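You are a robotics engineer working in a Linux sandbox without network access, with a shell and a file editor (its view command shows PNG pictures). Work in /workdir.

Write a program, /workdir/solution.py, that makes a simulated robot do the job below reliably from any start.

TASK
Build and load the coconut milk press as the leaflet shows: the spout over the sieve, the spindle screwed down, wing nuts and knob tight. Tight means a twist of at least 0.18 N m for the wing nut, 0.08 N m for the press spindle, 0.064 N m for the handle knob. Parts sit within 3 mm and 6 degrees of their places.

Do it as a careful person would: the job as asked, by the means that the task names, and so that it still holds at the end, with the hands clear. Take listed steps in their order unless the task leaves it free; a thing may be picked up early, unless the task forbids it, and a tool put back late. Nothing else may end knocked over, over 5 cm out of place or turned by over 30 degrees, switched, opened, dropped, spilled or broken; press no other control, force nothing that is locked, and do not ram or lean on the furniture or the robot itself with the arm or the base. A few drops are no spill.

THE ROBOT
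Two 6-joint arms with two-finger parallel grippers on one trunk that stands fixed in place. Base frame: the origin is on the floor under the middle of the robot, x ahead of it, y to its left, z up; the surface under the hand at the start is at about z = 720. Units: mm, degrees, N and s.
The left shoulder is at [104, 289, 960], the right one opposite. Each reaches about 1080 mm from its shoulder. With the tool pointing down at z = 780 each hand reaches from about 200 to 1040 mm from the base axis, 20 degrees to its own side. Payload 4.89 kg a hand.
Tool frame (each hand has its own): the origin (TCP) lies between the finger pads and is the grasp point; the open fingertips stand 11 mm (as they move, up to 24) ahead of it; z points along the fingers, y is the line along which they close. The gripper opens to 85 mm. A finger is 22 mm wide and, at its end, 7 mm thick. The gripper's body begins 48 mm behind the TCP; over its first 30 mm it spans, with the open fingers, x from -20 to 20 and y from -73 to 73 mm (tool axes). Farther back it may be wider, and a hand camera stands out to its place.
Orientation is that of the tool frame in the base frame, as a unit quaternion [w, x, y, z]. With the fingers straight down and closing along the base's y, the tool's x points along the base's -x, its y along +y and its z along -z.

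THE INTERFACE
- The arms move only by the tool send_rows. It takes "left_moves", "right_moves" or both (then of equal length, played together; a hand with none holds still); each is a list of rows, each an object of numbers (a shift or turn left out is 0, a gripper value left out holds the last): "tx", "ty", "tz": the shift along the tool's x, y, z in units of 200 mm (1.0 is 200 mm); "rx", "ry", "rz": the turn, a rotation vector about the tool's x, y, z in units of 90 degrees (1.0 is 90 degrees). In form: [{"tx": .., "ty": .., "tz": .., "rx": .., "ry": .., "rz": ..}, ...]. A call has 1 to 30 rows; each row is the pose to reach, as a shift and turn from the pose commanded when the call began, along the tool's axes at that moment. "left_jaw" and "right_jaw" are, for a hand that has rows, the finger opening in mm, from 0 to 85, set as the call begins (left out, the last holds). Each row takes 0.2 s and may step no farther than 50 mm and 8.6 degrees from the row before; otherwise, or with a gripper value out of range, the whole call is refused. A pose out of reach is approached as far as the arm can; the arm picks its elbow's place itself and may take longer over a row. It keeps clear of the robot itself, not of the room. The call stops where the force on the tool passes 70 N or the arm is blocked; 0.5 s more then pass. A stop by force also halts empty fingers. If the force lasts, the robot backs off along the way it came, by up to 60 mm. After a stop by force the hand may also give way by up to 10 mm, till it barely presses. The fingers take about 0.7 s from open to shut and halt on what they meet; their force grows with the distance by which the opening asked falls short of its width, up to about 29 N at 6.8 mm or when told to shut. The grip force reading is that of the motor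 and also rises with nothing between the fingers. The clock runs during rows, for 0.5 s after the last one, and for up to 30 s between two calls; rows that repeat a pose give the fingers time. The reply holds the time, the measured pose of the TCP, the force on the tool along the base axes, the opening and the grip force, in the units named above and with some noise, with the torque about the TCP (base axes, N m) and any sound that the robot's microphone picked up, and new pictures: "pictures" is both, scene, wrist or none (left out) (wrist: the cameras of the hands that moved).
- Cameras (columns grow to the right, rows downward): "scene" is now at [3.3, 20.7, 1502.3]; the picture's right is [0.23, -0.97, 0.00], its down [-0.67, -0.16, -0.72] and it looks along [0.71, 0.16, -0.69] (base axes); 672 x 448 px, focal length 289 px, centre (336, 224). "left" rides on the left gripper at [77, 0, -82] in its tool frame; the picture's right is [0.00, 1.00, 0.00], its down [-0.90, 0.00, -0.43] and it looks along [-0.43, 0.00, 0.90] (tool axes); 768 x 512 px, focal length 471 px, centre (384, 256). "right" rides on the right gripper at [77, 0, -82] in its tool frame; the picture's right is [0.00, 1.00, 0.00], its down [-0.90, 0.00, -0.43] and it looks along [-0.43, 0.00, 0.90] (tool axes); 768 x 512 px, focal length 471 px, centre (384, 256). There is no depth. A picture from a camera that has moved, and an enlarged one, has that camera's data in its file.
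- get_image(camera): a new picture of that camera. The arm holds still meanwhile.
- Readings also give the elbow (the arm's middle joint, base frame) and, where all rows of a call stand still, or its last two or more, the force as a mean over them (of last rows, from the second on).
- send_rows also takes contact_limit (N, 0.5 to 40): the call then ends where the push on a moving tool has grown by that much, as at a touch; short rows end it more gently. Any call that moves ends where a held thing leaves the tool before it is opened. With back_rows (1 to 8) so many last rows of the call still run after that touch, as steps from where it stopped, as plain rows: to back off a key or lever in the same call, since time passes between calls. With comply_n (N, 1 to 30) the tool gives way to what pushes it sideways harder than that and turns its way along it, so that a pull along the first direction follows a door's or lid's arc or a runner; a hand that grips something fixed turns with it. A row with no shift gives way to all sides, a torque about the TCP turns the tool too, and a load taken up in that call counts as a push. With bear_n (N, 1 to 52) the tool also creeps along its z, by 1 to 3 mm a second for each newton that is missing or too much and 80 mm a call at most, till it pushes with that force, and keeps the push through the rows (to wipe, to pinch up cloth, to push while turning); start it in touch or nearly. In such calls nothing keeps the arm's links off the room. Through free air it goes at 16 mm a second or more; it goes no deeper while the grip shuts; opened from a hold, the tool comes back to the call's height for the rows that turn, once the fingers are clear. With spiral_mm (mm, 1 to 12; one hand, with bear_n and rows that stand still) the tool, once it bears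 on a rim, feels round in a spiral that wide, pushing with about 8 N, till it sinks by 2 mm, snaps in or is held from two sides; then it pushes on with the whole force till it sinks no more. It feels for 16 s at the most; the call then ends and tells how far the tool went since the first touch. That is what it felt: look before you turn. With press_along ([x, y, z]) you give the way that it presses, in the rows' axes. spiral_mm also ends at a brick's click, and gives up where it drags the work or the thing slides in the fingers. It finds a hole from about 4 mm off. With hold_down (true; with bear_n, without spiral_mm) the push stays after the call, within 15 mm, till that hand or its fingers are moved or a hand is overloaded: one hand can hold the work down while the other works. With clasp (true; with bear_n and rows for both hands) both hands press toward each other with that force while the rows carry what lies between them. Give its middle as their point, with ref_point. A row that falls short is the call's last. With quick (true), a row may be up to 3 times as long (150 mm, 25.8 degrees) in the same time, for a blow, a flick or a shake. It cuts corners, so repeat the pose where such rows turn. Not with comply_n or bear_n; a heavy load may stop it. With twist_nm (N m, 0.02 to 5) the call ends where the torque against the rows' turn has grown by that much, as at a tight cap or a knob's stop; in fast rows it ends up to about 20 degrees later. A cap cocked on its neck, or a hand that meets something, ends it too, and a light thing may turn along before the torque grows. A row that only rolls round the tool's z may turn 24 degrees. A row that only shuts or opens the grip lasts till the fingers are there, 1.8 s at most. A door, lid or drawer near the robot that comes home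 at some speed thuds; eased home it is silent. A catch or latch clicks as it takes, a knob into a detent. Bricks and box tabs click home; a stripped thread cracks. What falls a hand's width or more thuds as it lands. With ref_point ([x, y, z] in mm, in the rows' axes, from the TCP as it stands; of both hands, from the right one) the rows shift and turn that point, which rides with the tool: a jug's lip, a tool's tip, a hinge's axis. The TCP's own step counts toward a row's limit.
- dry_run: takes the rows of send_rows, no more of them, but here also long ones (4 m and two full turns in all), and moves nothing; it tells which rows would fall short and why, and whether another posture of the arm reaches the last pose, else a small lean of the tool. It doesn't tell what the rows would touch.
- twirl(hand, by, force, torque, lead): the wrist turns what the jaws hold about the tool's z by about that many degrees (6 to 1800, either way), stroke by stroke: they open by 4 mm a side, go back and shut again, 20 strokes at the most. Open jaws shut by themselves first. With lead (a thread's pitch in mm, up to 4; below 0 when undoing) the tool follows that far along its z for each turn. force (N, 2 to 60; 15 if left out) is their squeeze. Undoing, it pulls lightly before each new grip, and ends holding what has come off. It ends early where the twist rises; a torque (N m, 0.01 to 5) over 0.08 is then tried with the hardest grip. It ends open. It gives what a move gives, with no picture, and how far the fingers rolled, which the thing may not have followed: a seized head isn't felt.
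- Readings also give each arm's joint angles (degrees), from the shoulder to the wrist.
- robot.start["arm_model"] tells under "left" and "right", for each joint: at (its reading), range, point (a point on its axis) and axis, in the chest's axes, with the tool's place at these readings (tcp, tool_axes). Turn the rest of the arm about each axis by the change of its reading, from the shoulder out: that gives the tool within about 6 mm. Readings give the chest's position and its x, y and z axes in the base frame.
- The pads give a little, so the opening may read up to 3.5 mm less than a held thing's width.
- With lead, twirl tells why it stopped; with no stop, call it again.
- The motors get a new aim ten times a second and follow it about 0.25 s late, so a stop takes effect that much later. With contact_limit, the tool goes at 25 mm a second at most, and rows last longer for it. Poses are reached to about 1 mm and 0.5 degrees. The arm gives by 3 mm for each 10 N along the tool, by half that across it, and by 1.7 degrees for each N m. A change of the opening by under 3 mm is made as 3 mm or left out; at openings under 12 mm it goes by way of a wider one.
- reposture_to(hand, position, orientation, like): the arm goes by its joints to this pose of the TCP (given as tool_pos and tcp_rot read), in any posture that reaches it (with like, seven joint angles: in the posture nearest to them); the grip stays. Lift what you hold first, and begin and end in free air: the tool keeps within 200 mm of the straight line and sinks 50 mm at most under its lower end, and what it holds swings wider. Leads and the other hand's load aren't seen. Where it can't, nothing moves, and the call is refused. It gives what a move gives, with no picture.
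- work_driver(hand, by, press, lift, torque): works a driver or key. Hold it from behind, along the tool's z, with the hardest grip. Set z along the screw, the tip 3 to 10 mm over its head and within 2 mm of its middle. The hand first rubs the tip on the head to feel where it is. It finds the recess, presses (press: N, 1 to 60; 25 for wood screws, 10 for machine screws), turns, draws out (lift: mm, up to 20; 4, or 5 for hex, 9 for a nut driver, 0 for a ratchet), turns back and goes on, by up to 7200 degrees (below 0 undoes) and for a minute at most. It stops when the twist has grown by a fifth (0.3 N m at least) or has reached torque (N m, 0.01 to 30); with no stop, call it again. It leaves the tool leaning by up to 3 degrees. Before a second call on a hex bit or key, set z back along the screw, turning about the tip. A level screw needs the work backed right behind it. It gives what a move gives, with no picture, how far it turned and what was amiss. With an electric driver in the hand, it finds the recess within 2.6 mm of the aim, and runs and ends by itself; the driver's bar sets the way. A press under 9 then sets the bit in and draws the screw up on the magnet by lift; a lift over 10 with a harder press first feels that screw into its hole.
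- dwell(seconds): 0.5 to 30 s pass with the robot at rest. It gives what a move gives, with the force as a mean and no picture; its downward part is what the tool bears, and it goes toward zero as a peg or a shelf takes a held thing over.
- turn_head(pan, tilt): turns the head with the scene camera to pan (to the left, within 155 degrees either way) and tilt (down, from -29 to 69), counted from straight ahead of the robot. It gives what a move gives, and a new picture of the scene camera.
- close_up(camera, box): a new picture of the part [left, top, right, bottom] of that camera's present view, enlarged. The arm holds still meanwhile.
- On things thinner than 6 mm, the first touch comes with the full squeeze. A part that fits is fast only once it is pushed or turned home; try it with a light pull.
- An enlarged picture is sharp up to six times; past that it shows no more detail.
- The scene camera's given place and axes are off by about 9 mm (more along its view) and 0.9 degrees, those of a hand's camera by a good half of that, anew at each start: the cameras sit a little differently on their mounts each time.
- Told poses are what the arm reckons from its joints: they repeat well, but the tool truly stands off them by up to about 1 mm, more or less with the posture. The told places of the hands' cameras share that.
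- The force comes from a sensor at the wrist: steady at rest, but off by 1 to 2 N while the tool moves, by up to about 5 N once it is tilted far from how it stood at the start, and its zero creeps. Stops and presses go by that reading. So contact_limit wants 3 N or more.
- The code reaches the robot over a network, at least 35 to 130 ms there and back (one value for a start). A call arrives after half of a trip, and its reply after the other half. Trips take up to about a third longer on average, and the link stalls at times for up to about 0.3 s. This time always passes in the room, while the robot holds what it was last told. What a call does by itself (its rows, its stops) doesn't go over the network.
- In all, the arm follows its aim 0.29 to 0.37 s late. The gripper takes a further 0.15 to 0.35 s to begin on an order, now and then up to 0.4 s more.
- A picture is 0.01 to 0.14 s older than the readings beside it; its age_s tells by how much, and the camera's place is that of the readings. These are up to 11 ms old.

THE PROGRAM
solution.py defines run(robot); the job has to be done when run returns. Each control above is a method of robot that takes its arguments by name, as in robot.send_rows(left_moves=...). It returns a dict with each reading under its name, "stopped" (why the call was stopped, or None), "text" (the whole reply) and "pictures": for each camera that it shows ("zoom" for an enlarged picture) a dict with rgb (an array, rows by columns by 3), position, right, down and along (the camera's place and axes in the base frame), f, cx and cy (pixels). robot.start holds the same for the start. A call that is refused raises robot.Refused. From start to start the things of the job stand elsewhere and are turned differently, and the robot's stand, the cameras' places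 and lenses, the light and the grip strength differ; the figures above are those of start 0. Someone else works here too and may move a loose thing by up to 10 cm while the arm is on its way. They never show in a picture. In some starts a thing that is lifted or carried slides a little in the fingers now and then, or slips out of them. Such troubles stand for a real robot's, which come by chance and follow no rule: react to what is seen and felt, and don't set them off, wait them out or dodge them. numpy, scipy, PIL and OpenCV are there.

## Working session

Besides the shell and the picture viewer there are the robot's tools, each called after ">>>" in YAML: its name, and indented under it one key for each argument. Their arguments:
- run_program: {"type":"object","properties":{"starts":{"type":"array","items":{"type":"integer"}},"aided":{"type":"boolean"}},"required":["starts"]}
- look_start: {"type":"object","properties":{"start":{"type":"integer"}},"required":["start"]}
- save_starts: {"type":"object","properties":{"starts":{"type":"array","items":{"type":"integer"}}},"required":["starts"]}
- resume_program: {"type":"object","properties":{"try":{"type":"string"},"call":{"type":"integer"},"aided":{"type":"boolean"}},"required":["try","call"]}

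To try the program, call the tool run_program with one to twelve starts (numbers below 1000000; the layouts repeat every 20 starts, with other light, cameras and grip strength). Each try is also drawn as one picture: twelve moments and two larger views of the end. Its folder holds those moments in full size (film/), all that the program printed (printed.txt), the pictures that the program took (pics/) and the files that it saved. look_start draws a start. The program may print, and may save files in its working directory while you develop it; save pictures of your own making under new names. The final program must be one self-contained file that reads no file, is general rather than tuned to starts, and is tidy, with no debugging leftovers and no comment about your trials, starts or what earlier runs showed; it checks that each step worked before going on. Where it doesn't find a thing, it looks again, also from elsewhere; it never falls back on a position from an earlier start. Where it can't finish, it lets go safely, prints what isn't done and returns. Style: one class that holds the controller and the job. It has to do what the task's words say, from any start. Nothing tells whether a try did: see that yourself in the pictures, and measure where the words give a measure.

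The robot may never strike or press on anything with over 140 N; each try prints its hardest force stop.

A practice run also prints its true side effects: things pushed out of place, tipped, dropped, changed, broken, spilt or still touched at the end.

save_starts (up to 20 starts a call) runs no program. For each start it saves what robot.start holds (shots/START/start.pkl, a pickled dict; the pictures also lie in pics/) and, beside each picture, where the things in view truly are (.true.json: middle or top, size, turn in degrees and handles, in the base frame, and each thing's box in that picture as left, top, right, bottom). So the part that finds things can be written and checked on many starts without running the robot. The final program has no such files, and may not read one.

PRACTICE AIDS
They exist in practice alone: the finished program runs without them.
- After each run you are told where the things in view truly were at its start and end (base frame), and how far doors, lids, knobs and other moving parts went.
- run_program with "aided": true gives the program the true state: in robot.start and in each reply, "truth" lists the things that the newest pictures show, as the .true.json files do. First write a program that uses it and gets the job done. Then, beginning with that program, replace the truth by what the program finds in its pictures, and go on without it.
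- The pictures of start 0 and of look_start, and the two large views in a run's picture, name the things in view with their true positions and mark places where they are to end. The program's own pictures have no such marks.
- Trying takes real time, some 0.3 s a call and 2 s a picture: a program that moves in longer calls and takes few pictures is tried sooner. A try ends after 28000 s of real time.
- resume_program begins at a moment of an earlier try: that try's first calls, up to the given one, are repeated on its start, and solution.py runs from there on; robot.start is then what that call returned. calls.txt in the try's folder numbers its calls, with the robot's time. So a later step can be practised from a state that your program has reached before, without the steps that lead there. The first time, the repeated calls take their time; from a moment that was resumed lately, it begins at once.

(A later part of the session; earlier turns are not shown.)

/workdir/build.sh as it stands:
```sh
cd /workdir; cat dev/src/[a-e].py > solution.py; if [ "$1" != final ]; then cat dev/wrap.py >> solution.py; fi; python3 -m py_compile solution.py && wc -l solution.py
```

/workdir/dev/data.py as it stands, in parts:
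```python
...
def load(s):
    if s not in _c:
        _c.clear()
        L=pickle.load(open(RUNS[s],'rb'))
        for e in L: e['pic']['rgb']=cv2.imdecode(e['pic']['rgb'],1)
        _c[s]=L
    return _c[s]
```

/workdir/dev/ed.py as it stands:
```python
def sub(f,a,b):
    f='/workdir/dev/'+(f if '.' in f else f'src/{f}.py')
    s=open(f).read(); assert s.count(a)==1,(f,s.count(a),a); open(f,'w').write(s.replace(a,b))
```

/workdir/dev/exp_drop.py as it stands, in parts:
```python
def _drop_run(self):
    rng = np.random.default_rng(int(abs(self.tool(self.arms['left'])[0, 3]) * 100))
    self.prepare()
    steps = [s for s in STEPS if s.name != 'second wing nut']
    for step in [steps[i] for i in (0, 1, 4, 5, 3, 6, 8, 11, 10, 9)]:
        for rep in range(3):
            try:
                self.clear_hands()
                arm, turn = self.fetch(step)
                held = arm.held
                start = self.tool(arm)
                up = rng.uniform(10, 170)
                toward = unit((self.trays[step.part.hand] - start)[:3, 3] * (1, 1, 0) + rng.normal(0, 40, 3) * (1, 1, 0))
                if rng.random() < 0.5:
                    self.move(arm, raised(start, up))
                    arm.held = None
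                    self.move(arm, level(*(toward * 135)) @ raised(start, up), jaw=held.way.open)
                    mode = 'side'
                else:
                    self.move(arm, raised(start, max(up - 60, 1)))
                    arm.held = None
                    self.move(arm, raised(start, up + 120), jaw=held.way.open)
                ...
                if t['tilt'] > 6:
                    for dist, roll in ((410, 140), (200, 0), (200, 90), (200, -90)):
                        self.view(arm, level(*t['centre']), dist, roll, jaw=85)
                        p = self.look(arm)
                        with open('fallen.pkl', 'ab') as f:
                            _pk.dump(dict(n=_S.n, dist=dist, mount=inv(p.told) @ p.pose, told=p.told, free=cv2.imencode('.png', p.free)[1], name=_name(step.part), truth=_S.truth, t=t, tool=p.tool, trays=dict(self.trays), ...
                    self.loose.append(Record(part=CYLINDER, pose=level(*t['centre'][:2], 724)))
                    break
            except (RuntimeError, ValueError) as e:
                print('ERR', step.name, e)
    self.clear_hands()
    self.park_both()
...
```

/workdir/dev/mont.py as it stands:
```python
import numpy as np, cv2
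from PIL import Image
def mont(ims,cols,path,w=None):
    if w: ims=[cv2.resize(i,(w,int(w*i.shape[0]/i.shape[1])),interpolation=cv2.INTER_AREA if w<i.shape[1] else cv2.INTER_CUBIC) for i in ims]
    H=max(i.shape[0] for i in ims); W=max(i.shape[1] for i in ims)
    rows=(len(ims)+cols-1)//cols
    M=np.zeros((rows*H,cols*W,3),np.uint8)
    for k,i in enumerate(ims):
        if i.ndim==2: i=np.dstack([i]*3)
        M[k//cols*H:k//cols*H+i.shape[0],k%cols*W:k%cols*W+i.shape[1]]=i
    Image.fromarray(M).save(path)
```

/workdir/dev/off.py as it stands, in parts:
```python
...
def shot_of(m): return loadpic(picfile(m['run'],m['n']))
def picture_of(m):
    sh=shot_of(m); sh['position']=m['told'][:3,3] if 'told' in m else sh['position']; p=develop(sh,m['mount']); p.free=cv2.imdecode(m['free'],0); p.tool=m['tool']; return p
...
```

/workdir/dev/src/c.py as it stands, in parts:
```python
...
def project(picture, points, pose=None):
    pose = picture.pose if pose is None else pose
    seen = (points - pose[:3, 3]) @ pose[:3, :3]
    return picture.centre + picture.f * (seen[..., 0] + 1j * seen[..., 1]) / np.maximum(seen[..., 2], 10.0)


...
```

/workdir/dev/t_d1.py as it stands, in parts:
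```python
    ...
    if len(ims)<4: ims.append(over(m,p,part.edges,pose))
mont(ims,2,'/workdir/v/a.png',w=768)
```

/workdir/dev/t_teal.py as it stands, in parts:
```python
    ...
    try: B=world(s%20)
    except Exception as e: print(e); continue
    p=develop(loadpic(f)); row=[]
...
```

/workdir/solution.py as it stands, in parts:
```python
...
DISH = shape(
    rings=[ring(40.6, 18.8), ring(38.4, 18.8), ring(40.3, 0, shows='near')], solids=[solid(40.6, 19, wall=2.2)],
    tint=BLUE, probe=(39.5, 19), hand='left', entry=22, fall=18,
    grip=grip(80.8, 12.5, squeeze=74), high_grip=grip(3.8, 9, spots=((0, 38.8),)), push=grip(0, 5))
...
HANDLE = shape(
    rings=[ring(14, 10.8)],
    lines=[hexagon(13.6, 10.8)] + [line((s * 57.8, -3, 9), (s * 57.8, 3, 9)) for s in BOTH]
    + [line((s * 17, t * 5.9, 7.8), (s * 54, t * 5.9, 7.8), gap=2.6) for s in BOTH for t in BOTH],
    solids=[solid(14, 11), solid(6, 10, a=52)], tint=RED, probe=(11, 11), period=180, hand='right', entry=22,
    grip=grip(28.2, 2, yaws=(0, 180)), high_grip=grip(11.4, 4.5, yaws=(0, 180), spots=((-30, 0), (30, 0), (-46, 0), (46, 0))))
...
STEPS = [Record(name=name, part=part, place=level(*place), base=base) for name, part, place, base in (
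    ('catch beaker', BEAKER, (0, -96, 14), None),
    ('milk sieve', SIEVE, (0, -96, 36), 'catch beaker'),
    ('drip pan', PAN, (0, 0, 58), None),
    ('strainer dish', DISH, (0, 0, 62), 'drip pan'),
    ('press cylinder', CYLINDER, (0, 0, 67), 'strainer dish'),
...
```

>>> run_program:
  starts: [101,103,113,119]
  aided: true

```text
start 101: the program crashed; ended at 119 s after 68 calls; force stops 0; side effects: none; picture: runs/035_start101/film.png
truly, at the start (base frame, mm): press stand middle [757.0, 40.0, 817.0], turned 164.0 degrees; catch beaker middle [695.0, 280.0, 742.0], turned -99.0 degrees; milk sieve middle [784.0, 266.0, 734.0], turned -99.0 degrees; drip pan middle [917.0, 381.0, 738.0], turned 85.0 degrees; strainer dish middle [875.0, 268.0, 733.0], turned -99.0 degrees; press cylinder middle [726.0, 442.0, 757.0], turned -99.0 degrees; coconut bundle middle [751.0, 352.0, 742.0], turned -99.0 degrees; wooden plunger middle [708.0, -171.0, 744.0], turned -90.0 degrees; cross beam middle [903.0, -246.0, 732.0], turned -90.0 degrees; turning handle middle [794.0, -317.0, 729.0], turned -151.0 degrees; wing nut middle [731.0, -233.0, 734.0], turned 10.0 degrees; wing nut middle [690.0, -410.0, 730.0], turned 54.0 degrees; press spindle middle [793.0, -161.0, 765.0], turned -90.0 degrees; handle knob middle [853.0, -195.0, 733.0], turned -31.0 degrees; teal spindle tray middle [798.0, -246.0, 733.0], turned -90.0 degrees; teal press tray middle [801.0, 350.0, 726.0], turned -99.0 degrees
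truly, at the end (base frame, mm): press stand middle [757.0, 40.0, 817.0], turned 164.0 degrees; catch beaker middle [701.0, 279.0, 742.0], turned -103.0 degrees; milk sieve middle [784.0, 266.0, 734.0], turned -99.0 degrees; drip pan middle [917.0, 381.0, 738.0], turned 85.0 degrees; strainer dish middle [875.0, 268.0, 733.0], turned -99.0 degrees; press cylinder middle [726.0, 442.0, 757.0], turned -99.0 degrees; coconut bundle middle [751.0, 352.0, 742.0], turned -99.0 degrees; wooden plunger middle [708.0, -171.0, 744.0], turned -90.0 degrees; cross beam middle [903.0, -246.0, 732.0], turned -90.0 degrees; turning handle middle [794.0, -317.0, 729.0], turned -151.0 degrees; wing nut middle [731.0, -233.0, 734.0], turned 10.0 degrees; wing nut middle [690.0, -410.0, 730.0], turned 54.0 degrees; press spindle middle [793.0, -161.0, 765.0], turned -90.0 degrees; handle knob middle [853.0, -195.0, 733.0], turned -31.0 degrees; teal press tray middle [801.0, 350.0, 726.0], turned -99.0 degrees
DROP catch beaker up 153 call 42 [([694.0, 279.0, 742.0], 0)]
DROP catch beaker side 74 call 54 [([701.0, 280.0, 742.0], 0)]
DROP catch beaker up 100 call 66 [([701.0, 279.0, 742.0], 0)]
Traceback (most recent call last):
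  File "solution.py", line 1437, in run
    _run0(_Spy(robot))
    ~~~~~^^^^^^^^^^^^^
  File "solution.py", line 1338, in run
    PressBuilder(robot).run()
    ~~~~~~~~~~~~~~~~~~~~~~~^^
  File "solution.py", line 1452, in _drop_run
    arm, turn = self.fetch(step)
                ~~~~~~~~~~^^^^^^
  File "solution.py", line 1414, in f
    r = f0(self, *a, **k)
  File "solution.py", line 1105, in fetch
    places = [self.seat_of(step) @ turn for turn in turns]
              ~~~~~~~~~~~~^^^^^^
  File "solution.py", line 870, in seat_of
    base = self.built[step.base].pose
           ~~~~~~~~~~^^^^^^^^^^^
KeyError: 'catch beaker'

start 103: the program crashed; ended at 121 s after 66 calls; force stops 0; side effects: none; picture: runs/035_start103/film.png
truly, at the start (base frame, mm): press stand middle [730.0, 40.0, 817.0], turned 177.0 degrees; catch beaker middle [685.0, 305.0, 742.0], turned -100.0 degrees; milk sieve middle [774.0, 289.0, 734.0], turned -100.0 degrees; drip pan middle [887.0, 425.0, 737.0], turned -51.0 degrees; strainer dish middle [865.0, 288.0, 733.0], turned -100.0 degrees; press cylinder middle [721.0, 466.0, 757.0], turned -100.0 degrees; coconut bundle middle [743.0, 376.0, 742.0], turned -100.0 degrees; wooden plunger middle [658.0, -171.0, 744.0], turned -90.0 degrees; cross beam middle [853.0, -246.0, 732.0], turned -90.0 degrees; turning handle middle [788.0, -291.0, 729.0], turned -90.0 degrees; wing nut middle [670.0, -298.0, 734.0], turned -58.0 degrees; wing nut middle [635.0, -359.0, 734.0], turned 101.0 degrees; press spindle middle [743.0, -161.0, 765.0], turned -90.0 degrees; handle knob middle [710.0, -402.0, 729.0], turned -161.0 degrees; teal spindle tray middle [748.0, -246.0, 733.0], turned -90.0 degrees; teal press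 tray middle [794.0, 372.0, 726.0], turned -100.0 degrees
truly, at the end (base frame, mm): press stand middle [730.0, 40.0, 817.0], turned 177.0 degrees; catch beaker middle [700.0, 331.0, 749.0], turned -111.0 degrees; milk sieve middle [789.0, 286.0, 734.0], turned -100.0 degrees; drip pan middle [887.0, 425.0, 737.0], turned -51.0 degrees; strainer dish middle [865.0, 288.0, 733.0], turned -100.0 degrees; press cylinder middle [721.0, 466.0, 757.0], turned -100.0 degrees; coconut bundle middle [743.0, 376.0, 742.0], turned -100.0 degrees; wooden plunger middle [658.0, -171.0, 744.0], turned -90.0 degrees; cross beam middle [853.0, -246.0, 732.0], turned -90.0 degrees; turning handle middle [788.0, -291.0, 729.0], turned -90.0 degrees; wing nut middle [670.0, -298.0, 734.0], turned -58.0 degrees; wing nut middle [635.0, -359.0, 734.0], turned 101.0 degrees; press spindle middle [743.0, -161.0, 765.0], turned -90.0 degrees; handle knob middle [710.0, -402.0, 729.0], turned -161.0 degrees; teal press tray middle [794.0, 372.0, 726.0], turned -100.0 degrees
DROP catch beaker up 74 call 43 [([687.0, 306.0, 742.0], 0)]
DROP catch beaker side 176 call 55 [([700.0, 331.0, 749.0], 82)]
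Traceback (most recent call last):
  File "solution.py", line 1437, in run
    _run0(_Spy(robot))
    ~~~~~^^^^^^^^^^^^^
  File "solution.py", line 1338, in run
    PressBuilder(robot).run()
    ~~~~~~~~~~~~~~~~~~~~~~~^^
  File "solution.py", line 1452, in _drop_run
    arm, turn = self.fetch(step)
                ~~~~~~~~~~^^^^^^
  File "solution.py", line 1414, in f
    r = f0(self, *a, **k)
  File "solution.py", line 1105, in fetch
    places = [self.seat_of(step) @ turn for turn in turns]
              ~~~~~~~~~~~~^^^^^^
  File "solution.py", line 870, in seat_of
    base = self.built[step.base].pose
           ~~~~~~~~~~^^^^^^^^^^^
KeyError: 'catch beaker'

start 113: the program crashed; ended at 140 s after 79 calls; force stops 0; side effects: none; picture: runs/035_start113/film.png
truly, at the start (base frame, mm): press stand middle [775.0, -45.0, 817.0], turned -176.0 degrees; catch beaker middle [591.0, 219.0, 742.0], turned -105.0 degrees; milk sieve middle [678.0, 195.0, 734.0], turned -105.0 degrees; drip pan middle [777.0, 318.0, 737.0], turned -105.0 degrees; strainer dish middle [769.0, 186.0, 733.0], turned -105.0 degrees; press cylinder middle [641.0, 376.0, 757.0], turned -105.0 degrees; coconut bundle middle [655.0, 284.0, 742.0], turned -105.0 degrees; wooden plunger middle [622.0, -267.0, 744.0], turned -98.0 degrees; cross beam middle [804.0, -368.0, 732.0], turned -98.0 degrees; turning handle middle [734.0, -404.0, 729.0], turned -98.0 degrees; wing nut middle [606.0, -441.0, 734.0], turned -5.0 degrees; wing nut middle [564.0, -393.0, 734.0], turned 168.0 degrees; press spindle middle [707.0, -269.0, 765.0], turned -98.0 degrees; handle knob middle [693.0, -354.0, 733.0], turned -56.0 degrees; teal spindle tray middle [700.0, -354.0, 733.0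], turned -98.0 degrees; teal press tray middle [705.0, 276.0, 726.0], turned -105.0 degrees
truly, at the end (base frame, mm): press stand middle [775.0, -45.0, 817.0], turned -176.0 degrees; catch beaker middle [629.0, 219.0, 749.0], turned -126.0 degrees; milk sieve middle [690.0, 181.0, 734.0], turned -104.0 degrees; drip pan middle [777.0, 318.0, 737.0], turned -105.0 degrees; strainer dish middle [769.0, 186.0, 733.0], turned -105.0 degrees; press cylinder middle [641.0, 376.0, 757.0], turned -105.0 degrees; coconut bundle middle [655.0, 284.0, 742.0], turned -105.0 degrees; wooden plunger middle [622.0, -267.0, 744.0], turned -98.0 degrees; cross beam middle [804.0, -368.0, 732.0], turned -98.0 degrees; turning handle middle [734.0, -404.0, 729.0], turned -98.0 degrees; wing nut middle [606.0, -441.0, 734.0], turned -5.0 degrees; wing nut middle [564.0, -393.0, 734.0], turned 168.0 degrees; press spindle middle [707.0, -269.0, 765.0], turned -98.0 degrees; handle knob middle [693.0, -354.0, 733.0], turned -56.0 degrees; teal press tray middle [705.0, 276.0, 726.0], turned -105.0 degrees; teal spindle tray middle [700.0, -354.0, 733.0], turned -98.0 degrees
DROP catch beaker side 94 call 42 [([618.0, 228.0, 742.0], 0)]
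DROP catch beaker up 83 call 54 [([617.0, 230.0, 742.0], 0)]
DROP catch beaker side 97 call 68 [([629.0, 219.0, 749.0], 82)]
Traceback (most recent call last):
  File "solution.py", line 1437, in run
    _run0(_Spy(robot))
    ~~~~~^^^^^^^^^^^^^
  File "solution.py", line 1338, in run
    PressBuilder(robot).run()
    ~~~~~~~~~~~~~~~~~~~~~~~^^
  File "solution.py", line 1452, in _drop_run
    arm, turn = self.fetch(step)
                ~~~~~~~~~~^^^^^^
  File "solution.py", line 1414, in f
    r = f0(self, *a, **k)
  File "solution.py", line 1105, in fetch
    places = [self.seat_of(step) @ turn for turn in turns]
              ~~~~~~~~~~~~^^^^^^
  File "solution.py", line 870, in seat_of
    base = self.built[step.base].pose
           ~~~~~~~~~~^^^^^^^^^^^
KeyError: 'catch beaker'

start 119: the program crashed; ended at 116 s after 68 calls; force stops 0; side effects: none; picture: runs/035_start119/film.png
truly, at the start (base frame, mm): press stand middle [706.0, -8.0, 817.0], turned 1.0 degrees; catch beaker middle [623.0, 183.0, 742.0], turned -84.0 degrees; milk sieve middle [712.0, 193.0, 734.0], turned -84.0 degrees; drip pan middle [760.0, 343.0, 737.0], turned -84.0 degrees; strainer dish middle [800.0, 217.0, 733.0], turned -84.0 degrees; press cylinder middle [612.0, 348.0, 757.0], turned -84.0 degrees; coconut bundle middle [659.0, 267.0, 742.0], turned -84.0 degrees; wooden plunger middle [607.0, -210.0, 744.0], turned -92.0 degrees; cross beam middle [799.0, -293.0, 732.0], turned -92.0 degrees; turning handle middle [733.0, -363.0, 729.0], turned 72.0 degrees; wing nut middle [648.0, -288.0, 734.0], turned 131.0 degrees; wing nut middle [640.0, -458.0, 730.0], turned 8.0 degrees; press spindle middle [693.0, -203.0, 765.0], turned -92.0 degrees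; handle knob middle [638.0, -405.0, 733.0], turned -21.0 degrees; teal press tray middle [708.0, 278.0, 726.0], turned -84.0 degrees; teal spindle tray middle [694.0, -288.0, 733.0], turned -92.0 degrees
truly, at the end (base frame, mm): press stand middle [706.0, -8.0, 817.0], turned 1.0 degrees; catch beaker middle [621.0, 182.0, 742.0], turned -88.0 degrees; milk sieve middle [712.0, 193.0, 734.0], turned -84.0 degrees; drip pan middle [760.0, 343.0, 737.0], turned -84.0 degrees; strainer dish middle [800.0, 217.0, 733.0], turned -84.0 degrees; press cylinder middle [612.0, 348.0, 757.0], turned -84.0 degrees; coconut bundle middle [659.0, 267.0, 742.0], turned -84.0 degrees; wooden plunger middle [607.0, -210.0, 744.0], turned -92.0 degrees; cross beam middle [799.0, -293.0, 732.0], turned -92.0 degrees; turning handle middle [733.0, -363.0, 729.0], turned 72.0 degrees; wing nut middle [648.0, -288.0, 734.0], turned 131.0 degrees; wing nut middle [640.0, -458.0, 730.0], turned 8.0 degrees; press spindle middle [693.0, -203.0, 765.0], turned -92.0 degrees; handle knob middle [638.0, -405.0, 733.0], turned -21.0 degrees; teal press tray middle [708.0, 278.0, 726.0], turned -84.0 degrees
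DROP catch beaker up 54 call 42 [([622.0, 183.0, 742.0], 0)]
DROP catch beaker up 101 call 54 [([621.0, 182.0, 742.0], 0)]
DROP catch beaker up 55 call 66 [([621.0, 182.0, 742.0], 0)]
Traceback (most recent call last):
  File "solution.py", line 1437, in run
    _run0(_Spy(robot))
    ~~~~~^^^^^^^^^^^^^
  File "solution.py", line 1338, in run
    PressBuilder(robot).run()
    ~~~~~~~~~~~~~~~~~~~~~~~^^
  File "solution.py", line 1452, in _drop_run
    arm, turn = self.fetch(step)
                ~~~~~~~~~~^^^^^^
  File "solution.py", line 1414, in f
    r = f0(self, *a, **k)
  File "solution.py", line 1105, in fetch
    places = [self.seat_of(step) @ turn for turn in turns]
              ~~~~~~~~~~~~^^^^^^
  File "solution.py", line 870, in seat_of
    base = self.built[step.base].pose
           ~~~~~~~~~~^^^^^^^^^^^
KeyError: 'catch beaker'
```

```bash
cd /workdir/dev; python3 - <<'E'
from ed import sub
sub('exp_drop.py',"steps = [s for s in STEPS if s.name != 'second wing nut']","steps = [Record(**{**vars(s), 'base': None}) for s in STEPS if s.name != 'second wing nut']")
sub('exp_drop.py',"(0, 1, 4, 5, 3, 6, 8, 11, 10, 9)","(1, 4, 5, 3, 6, 8, 11, 10, 9)")
sub('exp_drop.py',"rng.random() < 0.5","rng.random() < 0.75")
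sub('exp_drop.py',"for rep in range(3)","for rep in range(1 if step.part in (DISH, HANDLE) else 3)")
E
cd ..; bash build.sh; cat dev/exp_drop.py >> solution.py
```

```text
1441 solution.py
```

>>> run_program:
  starts: [101,103,113,119]
  aided: true

```text
start 101: the program crashed; ended at 58 s after 30 calls; force stops 0; side effects: none; picture: runs/036_start101/film.png
truly, at the start (base frame, mm): press stand middle [757.0, 40.0, 817.0], turned 164.0 degrees; catch beaker middle [695.0, 280.0, 742.0], turned -99.0 degrees; milk sieve middle [784.0, 266.0, 734.0], turned -99.0 degrees; drip pan middle [917.0, 381.0, 738.0], turned 85.0 degrees; strainer dish middle [875.0, 268.0, 733.0], turned -99.0 degrees; press cylinder middle [726.0, 442.0, 757.0], turned -99.0 degrees; coconut bundle middle [751.0, 352.0, 742.0], turned -99.0 degrees; wooden plunger middle [708.0, -171.0, 744.0], turned -90.0 degrees; cross beam middle [903.0, -246.0, 732.0], turned -90.0 degrees; turning handle middle [794.0, -317.0, 729.0], turned -151.0 degrees; wing nut middle [731.0, -233.0, 734.0], turned 10.0 degrees; wing nut middle [690.0, -410.0, 730.0], turned 54.0 degrees; press spindle middle [793.0, -161.0, 765.0], turned -90.0 degrees; handle knob middle [853.0, -195.0, 733.0], turned -31.0 degrees; teal spindle tray middle [798.0, -246.0, 733.0], turned -90.0 degrees; teal press tray middle [801.0, 350.0, 726.0], turned -99.0 degrees
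truly, at the end (base frame, mm): press stand middle [757.0, 40.0, 817.0], turned 164.0 degrees; catch beaker middle [695.0, 280.0, 742.0], turned -99.0 degrees; milk sieve middle [784.0, 266.0, 734.0], turned -99.0 degrees; drip pan middle [917.0, 381.0, 738.0], turned 85.0 degrees; strainer dish middle [875.0, 268.0, 733.0], turned -99.0 degrees; press cylinder middle [726.0, 442.0, 757.0], turned -99.0 degrees; coconut bundle middle [751.0, 352.0, 742.0], turned -99.0 degrees; wooden plunger middle [708.0, -171.0, 744.0], turned -90.0 degrees; cross beam middle [903.0, -246.0, 732.0], turned -90.0 degrees; turning handle middle [794.0, -317.0, 729.0], turned -151.0 degrees; wing nut middle [731.0, -233.0, 734.0], turned 10.0 degrees; wing nut middle [690.0, -410.0, 730.0], turned 54.0 degrees; press spindle middle [793.0, -161.0, 765.0], turned -90.0 degrees; handle knob middle [853.0, -195.0, 733.0], turned -31.0 degrees; teal press tray middle [801.0, 350.0, 726.0], turned -99.0 degrees
Traceback (most recent call last):
  File "solution.py", line 1437, in run
    _run0(_Spy(robot))
    ~~~~~^^^^^^^^^^^^^
  File "solution.py", line 1338, in run
    PressBuilder(robot).run()
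    ~~~~~~~~~~~~~~~~~~~~~~~^^
  File "solution.py", line 1449, in _drop_run
    for rep in range(1 if step.part in (DISH, HANDLE) else 3):
                          ^^^^^^^^^^^^^^^^^^^^^^^^^^^
ValueError: operands could not be broadcast together with shapes (270,10) (257,10)

start 103: the program crashed; ended at 57 s after 30 calls; force stops 0; side effects: none; picture: runs/036_start103/film.png
truly, at the start (base frame, mm): press stand middle [730.0, 40.0, 817.0], turned 177.0 degrees; catch beaker middle [685.0, 305.0, 742.0], turned -100.0 degrees; milk sieve middle [774.0, 289.0, 734.0], turned -100.0 degrees; drip pan middle [887.0, 425.0, 737.0], turned -51.0 degrees; strainer dish middle [865.0, 288.0, 733.0], turned -100.0 degrees; press cylinder middle [721.0, 466.0, 757.0], turned -100.0 degrees; coconut bundle middle [743.0, 376.0, 742.0], turned -100.0 degrees; wooden plunger middle [658.0, -171.0, 744.0], turned -90.0 degrees; cross beam middle [853.0, -246.0, 732.0], turned -90.0 degrees; turning handle middle [788.0, -291.0, 729.0], turned -90.0 degrees; wing nut middle [670.0, -298.0, 734.0], turned -58.0 degrees; wing nut middle [635.0, -359.0, 734.0], turned 101.0 degrees; press spindle middle [743.0, -161.0, 765.0], turned -90.0 degrees; handle knob middle [710.0, -402.0, 729.0], turned -161.0 degrees; teal spindle tray middle [748.0, -246.0, 733.0], turned -90.0 degrees; teal press tray middle [794.0, 372.0, 726.0], turned -100.0 degrees
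truly, at the end (base frame, mm): press stand middle [730.0, 40.0, 817.0], turned 177.0 degrees; catch beaker middle [685.0, 305.0, 742.0], turned -100.0 degrees; milk sieve middle [774.0, 289.0, 734.0], turned -100.0 degrees; drip pan middle [887.0, 425.0, 737.0], turned -51.0 degrees; strainer dish middle [865.0, 288.0, 733.0], turned -100.0 degrees; press cylinder middle [721.0, 466.0, 757.0], turned -100.0 degrees; coconut bundle middle [743.0, 376.0, 742.0], turned -100.0 degrees; wooden plunger middle [658.0, -171.0, 744.0], turned -90.0 degrees; cross beam middle [853.0, -246.0, 732.0], turned -90.0 degrees; turning handle middle [788.0, -291.0, 729.0], turned -90.0 degrees; wing nut middle [670.0, -298.0, 734.0], turned -58.0 degrees; wing nut middle [635.0, -359.0, 734.0], turned 101.0 degrees; press spindle middle [743.0, -161.0, 765.0], turned -90.0 degrees; handle knob middle [710.0, -402.0, 729.0], turned -161.0 degrees; teal press tray middle [794.0, 372.0, 726.0], turned -100.0 degrees
Traceback (most recent call last):
  File "solution.py", line 1437, in run
    _run0(_Spy(robot))
    ~~~~~^^^^^^^^^^^^^
  File "solution.py", line 1338, in run
    PressBuilder(robot).run()
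    ~~~~~~~~~~~~~~~~~~~~~~~^^
  File "solution.py", line 1449, in _drop_run
    for rep in range(1 if step.part in (DISH, HANDLE) else 3):
                          ^^^^^^^^^^^^^^^^^^^^^^^^^^^
ValueError: operands could not be broadcast together with shapes (270,10) (257,10)

start 113: the program crashed; ended at 57 s after 30 calls; force stops 0; side effects: none; picture: runs/036_start113/film.png
truly, at the start (base frame, mm): press stand middle [775.0, -45.0, 817.0], turned -176.0 degrees; catch beaker middle [591.0, 219.0, 742.0], turned -105.0 degrees; milk sieve middle [678.0, 195.0, 734.0], turned -105.0 degrees; drip pan middle [777.0, 318.0, 737.0], turned -105.0 degrees; strainer dish middle [769.0, 186.0, 733.0], turned -105.0 degrees; press cylinder middle [641.0, 376.0, 757.0], turned -105.0 degrees; coconut bundle middle [655.0, 284.0, 742.0], turned -105.0 degrees; wooden plunger middle [622.0, -267.0, 744.0], turned -98.0 degrees; cross beam middle [804.0, -368.0, 732.0], turned -98.0 degrees; turning handle middle [734.0, -404.0, 729.0], turned -98.0 degrees; wing nut middle [606.0, -441.0, 734.0], turned -5.0 degrees; wing nut middle [564.0, -393.0, 734.0], turned 168.0 degrees; press spindle middle [707.0, -269.0, 765.0], turned -98.0 degrees; handle knob middle [693.0, -354.0, 733.0], turned -56.0 degrees; teal spindle tray middle [700.0, -354.0, 733.0], turned -98.0 degrees; teal press tray middle [705.0, 276.0, 726.0], turned -105.0 degrees
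truly, at the end (base frame, mm): press stand middle [775.0, -45.0, 817.0], turned -176.0 degrees; catch beaker middle [591.0, 219.0, 742.0], turned -105.0 degrees; milk sieve middle [678.0, 195.0, 734.0], turned -105.0 degrees; drip pan middle [777.0, 318.0, 737.0], turned -105.0 degrees; strainer dish middle [769.0, 186.0, 733.0], turned -105.0 degrees; press cylinder middle [641.0, 376.0, 757.0], turned -105.0 degrees; coconut bundle middle [655.0, 284.0, 742.0], turned -105.0 degrees; wooden plunger middle [622.0, -267.0, 744.0], turned -98.0 degrees; cross beam middle [804.0, -368.0, 732.0], turned -98.0 degrees; turning handle middle [734.0, -404.0, 729.0], turned -98.0 degrees; wing nut middle [606.0, -441.0, 734.0], turned -5.0 degrees; wing nut middle [564.0, -393.0, 734.0], turned 168.0 degrees; press spindle middle [707.0, -269.0, 765.0], turned -98.0 degrees; handle knob middle [693.0, -354.0, 733.0], turned -56.0 degrees; teal press tray middle [705.0, 276.0, 726.0], turned -105.0 degrees; teal spindle tray middle [700.0, -354.0, 733.0], turned -98.0 degrees
Traceback (most recent call last):
  File "solution.py", line 1437, in run
    _run0(_Spy(robot))
    ~~~~~^^^^^^^^^^^^^
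  File "solution.py", line 1338, in run
    PressBuilder(robot).run()
    ~~~~~~~~~~~~~~~~~~~~~~~^^
  File "solution.py", line 1449, in _drop_run
    for rep in range(1 if step.part in (DISH, HANDLE) else 3):
                          ^^^^^^^^^^^^^^^^^^^^^^^^^^^
ValueError: operands could not be broadcast together with shapes (270,10) (257,10)

start 119: the program crashed; ended at 57 s after 30 calls; force stops 0; side effects: none; picture: runs/036_start119/film.png
truly, at the start (base frame, mm): press stand middle [706.0, -8.0, 817.0], turned 1.0 degrees; catch beaker middle [623.0, 183.0, 742.0], turned -84.0 degrees; milk sieve middle [712.0, 193.0, 734.0], turned -84.0 degrees; drip pan middle [760.0, 343.0, 737.0], turned -84.0 degrees; strainer dish middle [800.0, 217.0, 733.0], turned -84.0 degrees; press cylinder middle [612.0, 348.0, 757.0], turned -84.0 degrees; coconut bundle middle [659.0, 267.0, 742.0], turned -84.0 degrees; wooden plunger middle [607.0, -210.0, 744.0], turned -92.0 degrees; cross beam middle [799.0, -293.0, 732.0], turned -92.0 degrees; turning handle middle [733.0, -363.0, 729.0], turned 72.0 degrees; wing nut middle [648.0, -288.0, 734.0], turned 131.0 degrees; wing nut middle [640.0, -458.0, 730.0], turned 8.0 degrees; press spindle middle [693.0, -203.0, 765.0], turned -92.0 degrees; handle knob middle [638.0, -405.0, 733.0], turned -21.0 degrees; teal press tray middle [708.0, 278.0, 726.0], turned -84.0 degrees; teal spindle tray middle [694.0, -288.0, 733.0], turned -92.0 degrees
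truly, at the end (base frame, mm): press stand middle [706.0, -8.0, 817.0], turned 1.0 degrees; catch beaker middle [623.0, 183.0, 742.0], turned -84.0 degrees; milk sieve middle [712.0, 193.0, 734.0], turned -84.0 degrees; drip pan middle [760.0, 343.0, 737.0], turned -84.0 degrees; strainer dish middle [800.0, 217.0, 733.0], turned -84.0 degrees; press cylinder middle [612.0, 348.0, 757.0], turned -84.0 degrees; coconut bundle middle [659.0, 267.0, 742.0], turned -84.0 degrees; wooden plunger middle [607.0, -210.0, 744.0], turned -92.0 degrees; cross beam middle [799.0, -293.0, 732.0], turned -92.0 degrees; turning handle middle [733.0, -363.0, 729.0], turned 72.0 degrees; wing nut middle [648.0, -288.0, 734.0], turned 131.0 degrees; wing nut middle [640.0, -458.0, 730.0], turned 8.0 degrees; press spindle middle [693.0, -203.0, 765.0], turned -92.0 degrees; handle knob middle [638.0, -405.0, 733.0], turned -21.0 degrees; teal press tray middle [708.0, 278.0, 726.0], turned -84.0 degrees
Traceback (most recent call last):
  File "solution.py", line 1437, in run
    _run0(_Spy(robot))
    ~~~~~^^^^^^^^^^^^^
  File "solution.py", line 1338, in run
    PressBuilder(robot).run()
    ~~~~~~~~~~~~~~~~~~~~~~~^^
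  File "solution.py", line 1449, in _drop_run
    for rep in range(1 if step.part in (DISH, HANDLE) else 3):
                          ^^^^^^^^^^^^^^^^^^^^^^^^^^^
ValueError: operands could not be broadcast together with shapes (270,10) (257,10)
```

```bash
cd /workdir/dev; python3 - <<'E'
from ed import sub
sub('exp_drop.py',"step.part in (DISH, HANDLE)","step.part is DISH or step.part is HANDLE")
sub('exp_drop.py',"except (RuntimeError, ValueError) as e","except Exception as e")
E
cd ..; bash build.sh; cat dev/exp_drop.py >> solution.py
```

```text
1441 solution.py
```

>>> run_program:
  starts: [101]
  aided: true

```text
start 101: the program ran to its end; ended at 530 s after 301 calls; force stops 0; side effects: cp basket was dropped, not set down; cp bundle was dropped, not set down; picture: runs/037_start101/film.png
truly, at the start (base frame, mm): press stand middle [757.0, 40.0, 817.0], turned 164.0 degrees; catch beaker middle [695.0, 280.0, 742.0], turned -99.0 degrees; milk sieve middle [784.0, 266.0, 734.0], turned -99.0 degrees; drip pan middle [917.0, 381.0, 738.0], turned 85.0 degrees; strainer dish middle [875.0, 268.0, 733.0], turned -99.0 degrees; press cylinder middle [726.0, 442.0, 757.0], turned -99.0 degrees; coconut bundle middle [751.0, 352.0, 742.0], turned -99.0 degrees; wooden plunger middle [708.0, -171.0, 744.0], turned -90.0 degrees; cross beam middle [903.0, -246.0, 732.0], turned -90.0 degrees; turning handle middle [794.0, -317.0, 729.0], turned -151.0 degrees; wing nut middle [731.0, -233.0, 734.0], turned 10.0 degrees; wing nut middle [690.0, -410.0, 730.0], turned 54.0 degrees; press spindle middle [793.0, -161.0, 765.0], turned -90.0 degrees; handle knob middle [853.0, -195.0, 733.0], turned -31.0 degrees; teal spindle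 tray middle [798.0, -246.0, 733.0], turned -90.0 degrees; teal press tray middle [801.0, 350.0, 726.0], turned -99.0 degrees
truly, at the end (base frame, mm): press stand middle [757.0, 40.0, 817.0], turned 164.0 degrees; catch beaker middle [695.0, 280.0, 742.0], turned -99.0 degrees; milk sieve middle [780.0, 247.0, 734.0], turned -120.0 degrees; drip pan middle [919.0, 385.0, 738.0], turned 86.0 degrees; strainer dish middle [877.0, 248.0, 733.0], turned -82.0 degrees; press cylinder middle [793.0, 466.0, 765.0], turned -61.0 degrees; coconut bundle middle [792.0, 336.0, 742.0], turned -123.0 degrees; wooden plunger middle [786.0, -233.0, 744.0], turned -82.0 degrees; cross beam middle [903.0, -246.0, 732.0], turned -90.0 degrees; turning handle middle [755.0, -296.0, 729.0], turned -162.0 degrees; wing nut middle [775.0, -184.0, 732.0], turned -13.0 degrees; wing nut middle [690.0, -410.0, 730.0], turned 54.0 degrees; press spindle middle [839.0, -214.0, 737.0], turned -127.0 degrees; handle knob middle [678.0, -265.0, 733.0], turned -107.0 degrees
DROP milk sieve side 153 call 44 [([780.0, 281.0, 734.0], 0)]
DROP milk sieve side 74 call 56 [([774.0, 277.0, 734.0], 0)]
DROP milk sieve side 100 call 68 [([789.0, 318.0, 740.0], 20)]
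DROP press cylinder side 178 call 90 [([793.0, 466.0, 765.0], 81)]
DROP coconut bundle side 154 call 113 [([807.0, 344.0, 742.0], 0)]
DROP coconut bundle side 155 call 125 [([841.0, 299.0, 742.0], 0)]
DROP coconut bundle side 175 call 137 [([792.0, 336.0, 742.0], 0)]
DROP strainer dish side 113 call 149 [([877.0, 248.0, 733.0], 0)]
DROP plunger side 165 call 162 [([723.0, -189.0, 744.0], 0)]
DROP plunger side 50 call 174 [([749.0, -196.0, 744.0], 0)]
DROP plunger side 154 call 186 [([787.0, -235.0, 744.0], 0)]
DROP first wing nut side 188 call 198 [([775.0, -184.0, 732.0], 90), ([690.0, -410.0, 730.0], 0)]
DROP handle knob side 176 call 219 [([829.0, -207.0, 733.0], 0)]
DROP handle knob side 86 call 243 [([830.0, -243.0, 733.0], 0)]
DROP handle knob side 187 call 257 [([678.0, -265.0, 733.0], 180)]
DROP turning handle side 102 call 278 [([755.0, -296.0, 729.0], 0)]
DROP press spindle side 76 call 290 [([839.0, -214.0, 737.0], 80)]
```

>>> run_program:
  starts: [103,113,119]
  aided: true

```text
start 103: the program ran to its end; ended at 563 s after 329 calls; force stops 0; side effects: cp bundle was dropped, not set down; cp spindle was dropped, not set down; cp basket was dropped, not set down; picture: runs/038_start103/film.png
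truly, at the start (base frame, mm): press stand middle [730.0, 40.0, 817.0], turned 177.0 degrees; catch beaker middle [685.0, 305.0, 742.0], turned -100.0 degrees; milk sieve middle [774.0, 289.0, 734.0], turned -100.0 degrees; drip pan middle [887.0, 425.0, 737.0], turned -51.0 degrees; strainer dish middle [865.0, 288.0, 733.0], turned -100.0 degrees; press cylinder middle [721.0, 466.0, 757.0], turned -100.0 degrees; coconut bundle middle [743.0, 376.0, 742.0], turned -100.0 degrees; wooden plunger middle [658.0, -171.0, 744.0], turned -90.0 degrees; cross beam middle [853.0, -246.0, 732.0], turned -90.0 degrees; turning handle middle [788.0, -291.0, 729.0], turned -90.0 degrees; wing nut middle [670.0, -298.0, 734.0], turned -58.0 degrees; wing nut middle [635.0, -359.0, 734.0], turned 101.0 degrees; press spindle middle [743.0, -161.0, 765.0], turned -90.0 degrees; handle knob middle [710.0, -402.0, 729.0], turned -161.0 degrees; teal spindle tray middle [748.0, -246.0, 733.0], turned -90.0 degrees; teal press tray middle [794.0, 372.0, 726.0], turned -100.0 degrees
truly, at the end (base frame, mm): press stand middle [730.0, 40.0, 817.0], turned 177.0 degrees; catch beaker middle [685.0, 305.0, 742.0], turned -100.0 degrees; milk sieve middle [739.0, 287.0, 734.0], turned -105.0 degrees; drip pan middle [887.0, 425.0, 737.0], turned -51.0 degrees; strainer dish middle [832.0, 331.0, 733.0], turned -97.0 degrees; press cylinder middle [745.0, 456.0, 757.0], turned -100.0 degrees; coconut bundle middle [744.0, 392.0, 742.0], turned -51.0 degrees; wooden plunger middle [749.0, -249.0, 744.0], turned -84.0 degrees; cross beam middle [854.0, -241.0, 732.0], turned -91.0 degrees; turning handle middle [701.0, -219.0, 729.0], turned -91.0 degrees; wing nut middle [671.0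, -291.0, 734.0], turned -60.0 degrees; wing nut middle [659.0, -303.0, 734.0], turned 99.0 degrees; press spindle middle [727.0, -228.0, 743.0], turned -46.0 degrees; handle knob middle [722.0, -296.0, 733.0], turned -161.0 degrees
DROP milk sieve up 74 call 43 [([774.0, 289.0, 734.0], 0)]
DROP milk sieve side 176 call 55 [([739.0, 287.0, 734.0], 180)]
DROP press cylinder side 102 call 76 [([737.0, 459.0, 757.0], 0)]
DROP press cylinder up 159 call 88 [([740.0, 453.0, 757.0], 0)]
DROP press cylinder side 66 call 100 [([744.0, 453.0, 757.0], 0)]
DROP coconut bundle side 123 call 112 [([768.0, 360.0, 742.0], 0)]
ERR coconut bundle it is not where it was seen
DROP coconut bundle side 62 call 129 [([744.0, 392.0, 742.0], 0)]
DROP strainer dish side 162 call 141 [([832.0, 331.0, 733.0], 0)]
DROP plunger side 100 call 156 [([708.0, -209.0, 744.0], 0)]
DROP plunger side 48 call 168 [([723.0, -251.0, 744.0], 0)]
DROP plunger side 94 call 180 [([757.0, -257.0, 750.0], 12)]
DROP first wing nut side 121 call 201 [([670.0, -298.0, 734.0], 0), ([652.0, -324.0, 734.0], 0)]
DROP first wing nut side 101 call 225 [([671.0, -297.0, 734.0], 0), ([659.0, -310.0, 734.0], 0)]
ERR first wing nut no hand can get at it
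DROP handle knob side 105 call 241 [([720.0, -356.0, 733.0], 0)]
DROP handle knob side 187 call 254 [([712.0, -322.0, 733.0], 0)]
DROP handle knob side 47 call 266 [([722.0, -296.0, 733.0], 0)]
DROP turning handle side 185 call 291 [([701.0, -219.0, 729.0], 0)]
DROP press spindle side 186 call 303 [([762.0, -193.0, 765.0], 0)]
DROP press spindle side 97 call 318 [([727.0, -228.0, 743.0], 70)]

start 113: the program ran to its end; ended at 528 s after 301 calls; force stops 0; side effects: none; picture: runs/038_start113/film.png
truly, at the start (base frame, mm): press stand middle [775.0, -45.0, 817.0], turned -176.0 degrees; catch beaker middle [591.0, 219.0, 742.0], turned -105.0 degrees; milk sieve middle [678.0, 195.0, 734.0], turned -105.0 degrees; drip pan middle [777.0, 318.0, 737.0], turned -105.0 degrees; strainer dish middle [769.0, 186.0, 733.0], turned -105.0 degrees; press cylinder middle [641.0, 376.0, 757.0], turned -105.0 degrees; coconut bundle middle [655.0, 284.0, 742.0], turned -105.0 degrees; wooden plunger middle [622.0, -267.0, 744.0], turned -98.0 degrees; cross beam middle [804.0, -368.0, 732.0], turned -98.0 degrees; turning handle middle [734.0, -404.0, 729.0], turned -98.0 degrees; wing nut middle [606.0, -441.0, 734.0], turned -5.0 degrees; wing nut middle [564.0, -393.0, 734.0], turned 168.0 degrees; press spindle middle [707.0, -269.0, 765.0], turned -98.0 degrees; handle knob middle [693.0, -354.0, 733.0], turned -56.0 degrees; teal spindle tray middle [700.0, -354.0, 733.0], turned -98.0 degrees; teal press tray middle [705.0, 276.0, 726.0], turned -105.0 degrees
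truly, at the end (base frame, mm): press stand middle [775.0, -45.0, 817.0], turned -176.0 degrees; catch beaker middle [591.0, 219.0, 742.0], turned -105.0 degrees; milk sieve middle [703.0, 158.0, 734.0], turned -132.0 degrees; drip pan middle [777.0, 318.0, 737.0], turned -105.0 degrees; strainer dish middle [770.0, 185.0, 733.0], turned -105.0 degrees; press cylinder middle [654.0, 343.0, 757.0], turned -102.0 degrees; coconut bundle middle [672.0, 208.0, 742.0], turned 107.0 degrees; wooden plunger middle [648.0, -299.0, 744.0], turned -99.0 degrees; cross beam middle [805.0, -369.0, 732.0], turned -98.0 degrees; turning handle middle [737.0, -356.0, 729.0], turned -82.0 degrees; wing nut middle [638.0, -405.0, 734.0], turned -6.0 degrees; wing nut middle [593.0, -350.0, 734.0], turned 170.0 degrees; press spindle middle [776.0, -299.0, 740.0], turned -79.0 degrees; handle knob middle [565.0, -393.0, 733.0], turned -167.0 degrees; ladle middle [417.0, 875.0, 802.0], turned -11.0 degrees; teal spindle tray middle [700.0, -354.0, 733.0], turned -98.0 degrees
DROP milk sieve side 94 call 43 [([675.0, 212.0, 734.0], 0)]
DROP milk sieve side 83 call 55 [([680.0, 239.0, 740.0], 20)]
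DROP press cylinder side 97 call 76 [([655.0, 350.0, 769.0], 26)]
DROP coconut bundle up 40 call 97 [([655.0, 277.0, 742.0], 0)]
DROP coconut bundle side 132 call 110 [([672.0, 208.0, 742.0], 180)]
DROP strainer dish up 186 call 131 [([770.0, 185.0, 733.0], 0)]
DROP plunger side 196 call 144 [([627.0, -284.0, 744.0], 0)]
DROP plunger side 39 call 156 [([634.0, -294.0, 744.0], 0)]
DROP plunger side 151 call 168 [([648.0, -299.0, 744.0], 0)]
DROP first wing nut side 98 call 180 [([638.0, -405.0, 734.0], 0), ([564.0, -393.0, 734.0], 0)]
DROP first wing nut side 115 call 194 [([638.0, -405.0, 734.0], 0), ([594.0, -350.0, 734.0], 0)]
DROP first wing nut up 56 call 206 [([638.0, -405.0, 734.0], 0), ([593.0, -350.0, 734.0], 0)]
DROP handle knob up 117 call 218 [([693.0, -353.0, 733.0], 0)]
DROP handle knob side 128 call 230 [([669.0, -356.0, 733.0], 0)]
DROP handle knob side 176 call 242 [([688.0, -372.0, 733.0], 0)]
DROP turning handle side 166 call 254 [([738.0, -356.0, 729.0], 180)]
DROP press spindle side 188 call 275 [([693.0, -320.0, 765.0], 0)]
DROP press spindle side 63 call 290 [([776.0, -299.0, 740.0], 75)]

start 119: the program ran to its end; ended at 503 s after 305 calls; force stops 0; side effects: none; picture: runs/038_start119/film.png
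truly, at the start (base frame, mm): press stand middle [706.0, -8.0, 817.0], turned 1.0 degrees; catch beaker middle [623.0, 183.0, 742.0], turned -84.0 degrees; milk sieve middle [712.0, 193.0, 734.0], turned -84.0 degrees; drip pan middle [760.0, 343.0, 737.0], turned -84.0 degrees; strainer dish middle [800.0, 217.0, 733.0], turned -84.0 degrees; press cylinder middle [612.0, 348.0, 757.0], turned -84.0 degrees; coconut bundle middle [659.0, 267.0, 742.0], turned -84.0 degrees; wooden plunger middle [607.0, -210.0, 744.0], turned -92.0 degrees; cross beam middle [799.0, -293.0, 732.0], turned -92.0 degrees; turning handle middle [733.0, -363.0, 729.0], turned 72.0 degrees; wing nut middle [648.0, -288.0, 734.0], turned 131.0 degrees; wing nut middle [640.0, -458.0, 730.0], turned 8.0 degrees; press spindle middle [693.0, -203.0, 765.0], turned -92.0 degrees; handle knob middle [638.0, -405.0, 733.0], turned -21.0 degrees; teal press tray middle [708.0, 278.0, 726.0], turned -84.0 degrees; teal spindle tray middle [694.0, -288.0, 733.0], turned -92.0 degrees
truly, at the end (base frame, mm): press stand middle [706.0, -8.0, 817.0], turned 1.0 degrees; catch beaker middle [623.0, 183.0, 742.0], turned -84.0 degrees; milk sieve middle [728.0, 165.0, 734.0], turned 153.0 degrees; drip pan middle [760.0, 343.0, 737.0], turned -84.0 degrees; strainer dish middle [786.0, 227.0, 733.0], turned -81.0 degrees; press cylinder middle [637.0, 326.0, 757.0], turned -82.0 degrees; coconut bundle middle [716.0, 236.0, 742.0], turned -89.0 degrees; wooden plunger middle [667.0, -250.0, 744.0], turned -105.0 degrees; cross beam middle [799.0, -293.0, 732.0], turned -92.0 degrees; turning handle middle [710.0, -357.0, 729.0], turned 63.0 degrees; wing nut middle [632.0, -316.0, 734.0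], turned 118.0 degrees; wing nut middle [640.0, -457.0, 730.0], turned 8.0 degrees; press spindle middle [731.0, -229.0, 738.0], turned -87.0 degrees; handle knob middle [677.0, -299.0, 733.0], turned -6.0 degrees
DROP milk sieve up 54 call 42 [([712.0, 193.0, 734.0], 0)]
DROP milk sieve up 101 call 54 [([718.0, 211.0, 734.0], 0)]
DROP milk sieve up 55 call 66 [([716.0, 229.0, 734.0], 0)]
DROP press cylinder up 72 call 79 [([613.0, 348.0, 757.0], 0)]
DROP press cylinder side 65 call 91 [([636.0, 331.0, 757.0], 0)]
DROP press cylinder up 66 call 103 [([637.0, 326.0, 757.0], 0)]
DROP coconut bundle side 106 call 115 [([682.0, 243.0, 742.0], 0)]
ERR coconut bundle it is not where it was seen
ERR coconut bundle it slipped out of the fingers
DROP strainer dish side 180 call 143 [([786.0, 227.0, 733.0], 0)]
DROP plunger side 165 call 156 [([632.0, -236.0, 744.0], 0)]
DROP plunger up 115 call 169 [([631.0, -236.0, 744.0], 0)]
DROP plunger side 131 call 181 [([667.0, -252.0, 744.0], 0)]
DROP first wing nut up 75 call 207 [([632.0, -316.0, 734.0], 0), ([640.0, -458.0, 730.0], 0)]
DROP first wing nut up 106 call 219 [([632.0, -316.0, 734.0], 0), ([640.0, -457.0, 730.0], 0)]
DROP first wing nut up 137 call 231 [([632.0, -316.0, 734.0], 0), ([640.0, -457.0, 730.0], 0)]
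DROP handle knob side 140 call 244 [([666.0, -375.0, 733.0], 0)]
DROP handle knob side 66 call 256 [([671.0, -334.0, 733.0], 0)]
DROP handle knob side 136 call 268 [([709.0, -301.0, 733.0], 0)]
DROP turning handle side 90 call 280 [([710.0, -357.0, 729.0], 0)]
DROP press spindle side 135 call 294 [([731.0, -229.0, 738.0], 90)]
```

```bash
cd /workdir/dev; cat >> off.py <<'E'
def fallen(pat='03[5-9]'):
    for run in sorted(glob.glob(f'/workdir/runs/{pat}*')):
        try: f=open(run+'/fallen.pkl','rb')
        except OSError: continue
        while True:
            try: m=pickle.load(f)
            except EOFError: break
            m['run']=run; m['id']=run.split('/')[-1].replace('_start','/')+':%d'%m['n']
            yield m
E
python3 - <<'E'
from off import *
ims=[]
for m in fallen():
    if m['dist']!=200: continue
    p=picture_of(m); c=project(p,np.array(m['t']['centre'])); im=shot_of(m)['rgb']
    h=110 if m['name'] in('press cylinder','press spindle','turning handle') else 85 if m['name'] not in('wing nut','handle knob') else 50
    im=cv2.getRectSubPix(im,(2*h,2*h),(c.real,c.imag)); im=cv2.resize(im,(200,200),interpolation=cv2.INTER_CUBIC)[::-1,::-1].copy()
    cv2.putText(im,m['id'][4:]+' t%d'%m['t']['tilt'],(3,14),0,.5,(255,255,0),1); ims.append(im)
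mont([im for i,im in enumerate(ims) if i%3!=2],8,'/workdir/v/a.png',w=200)
E
```

```text
(no output)
```

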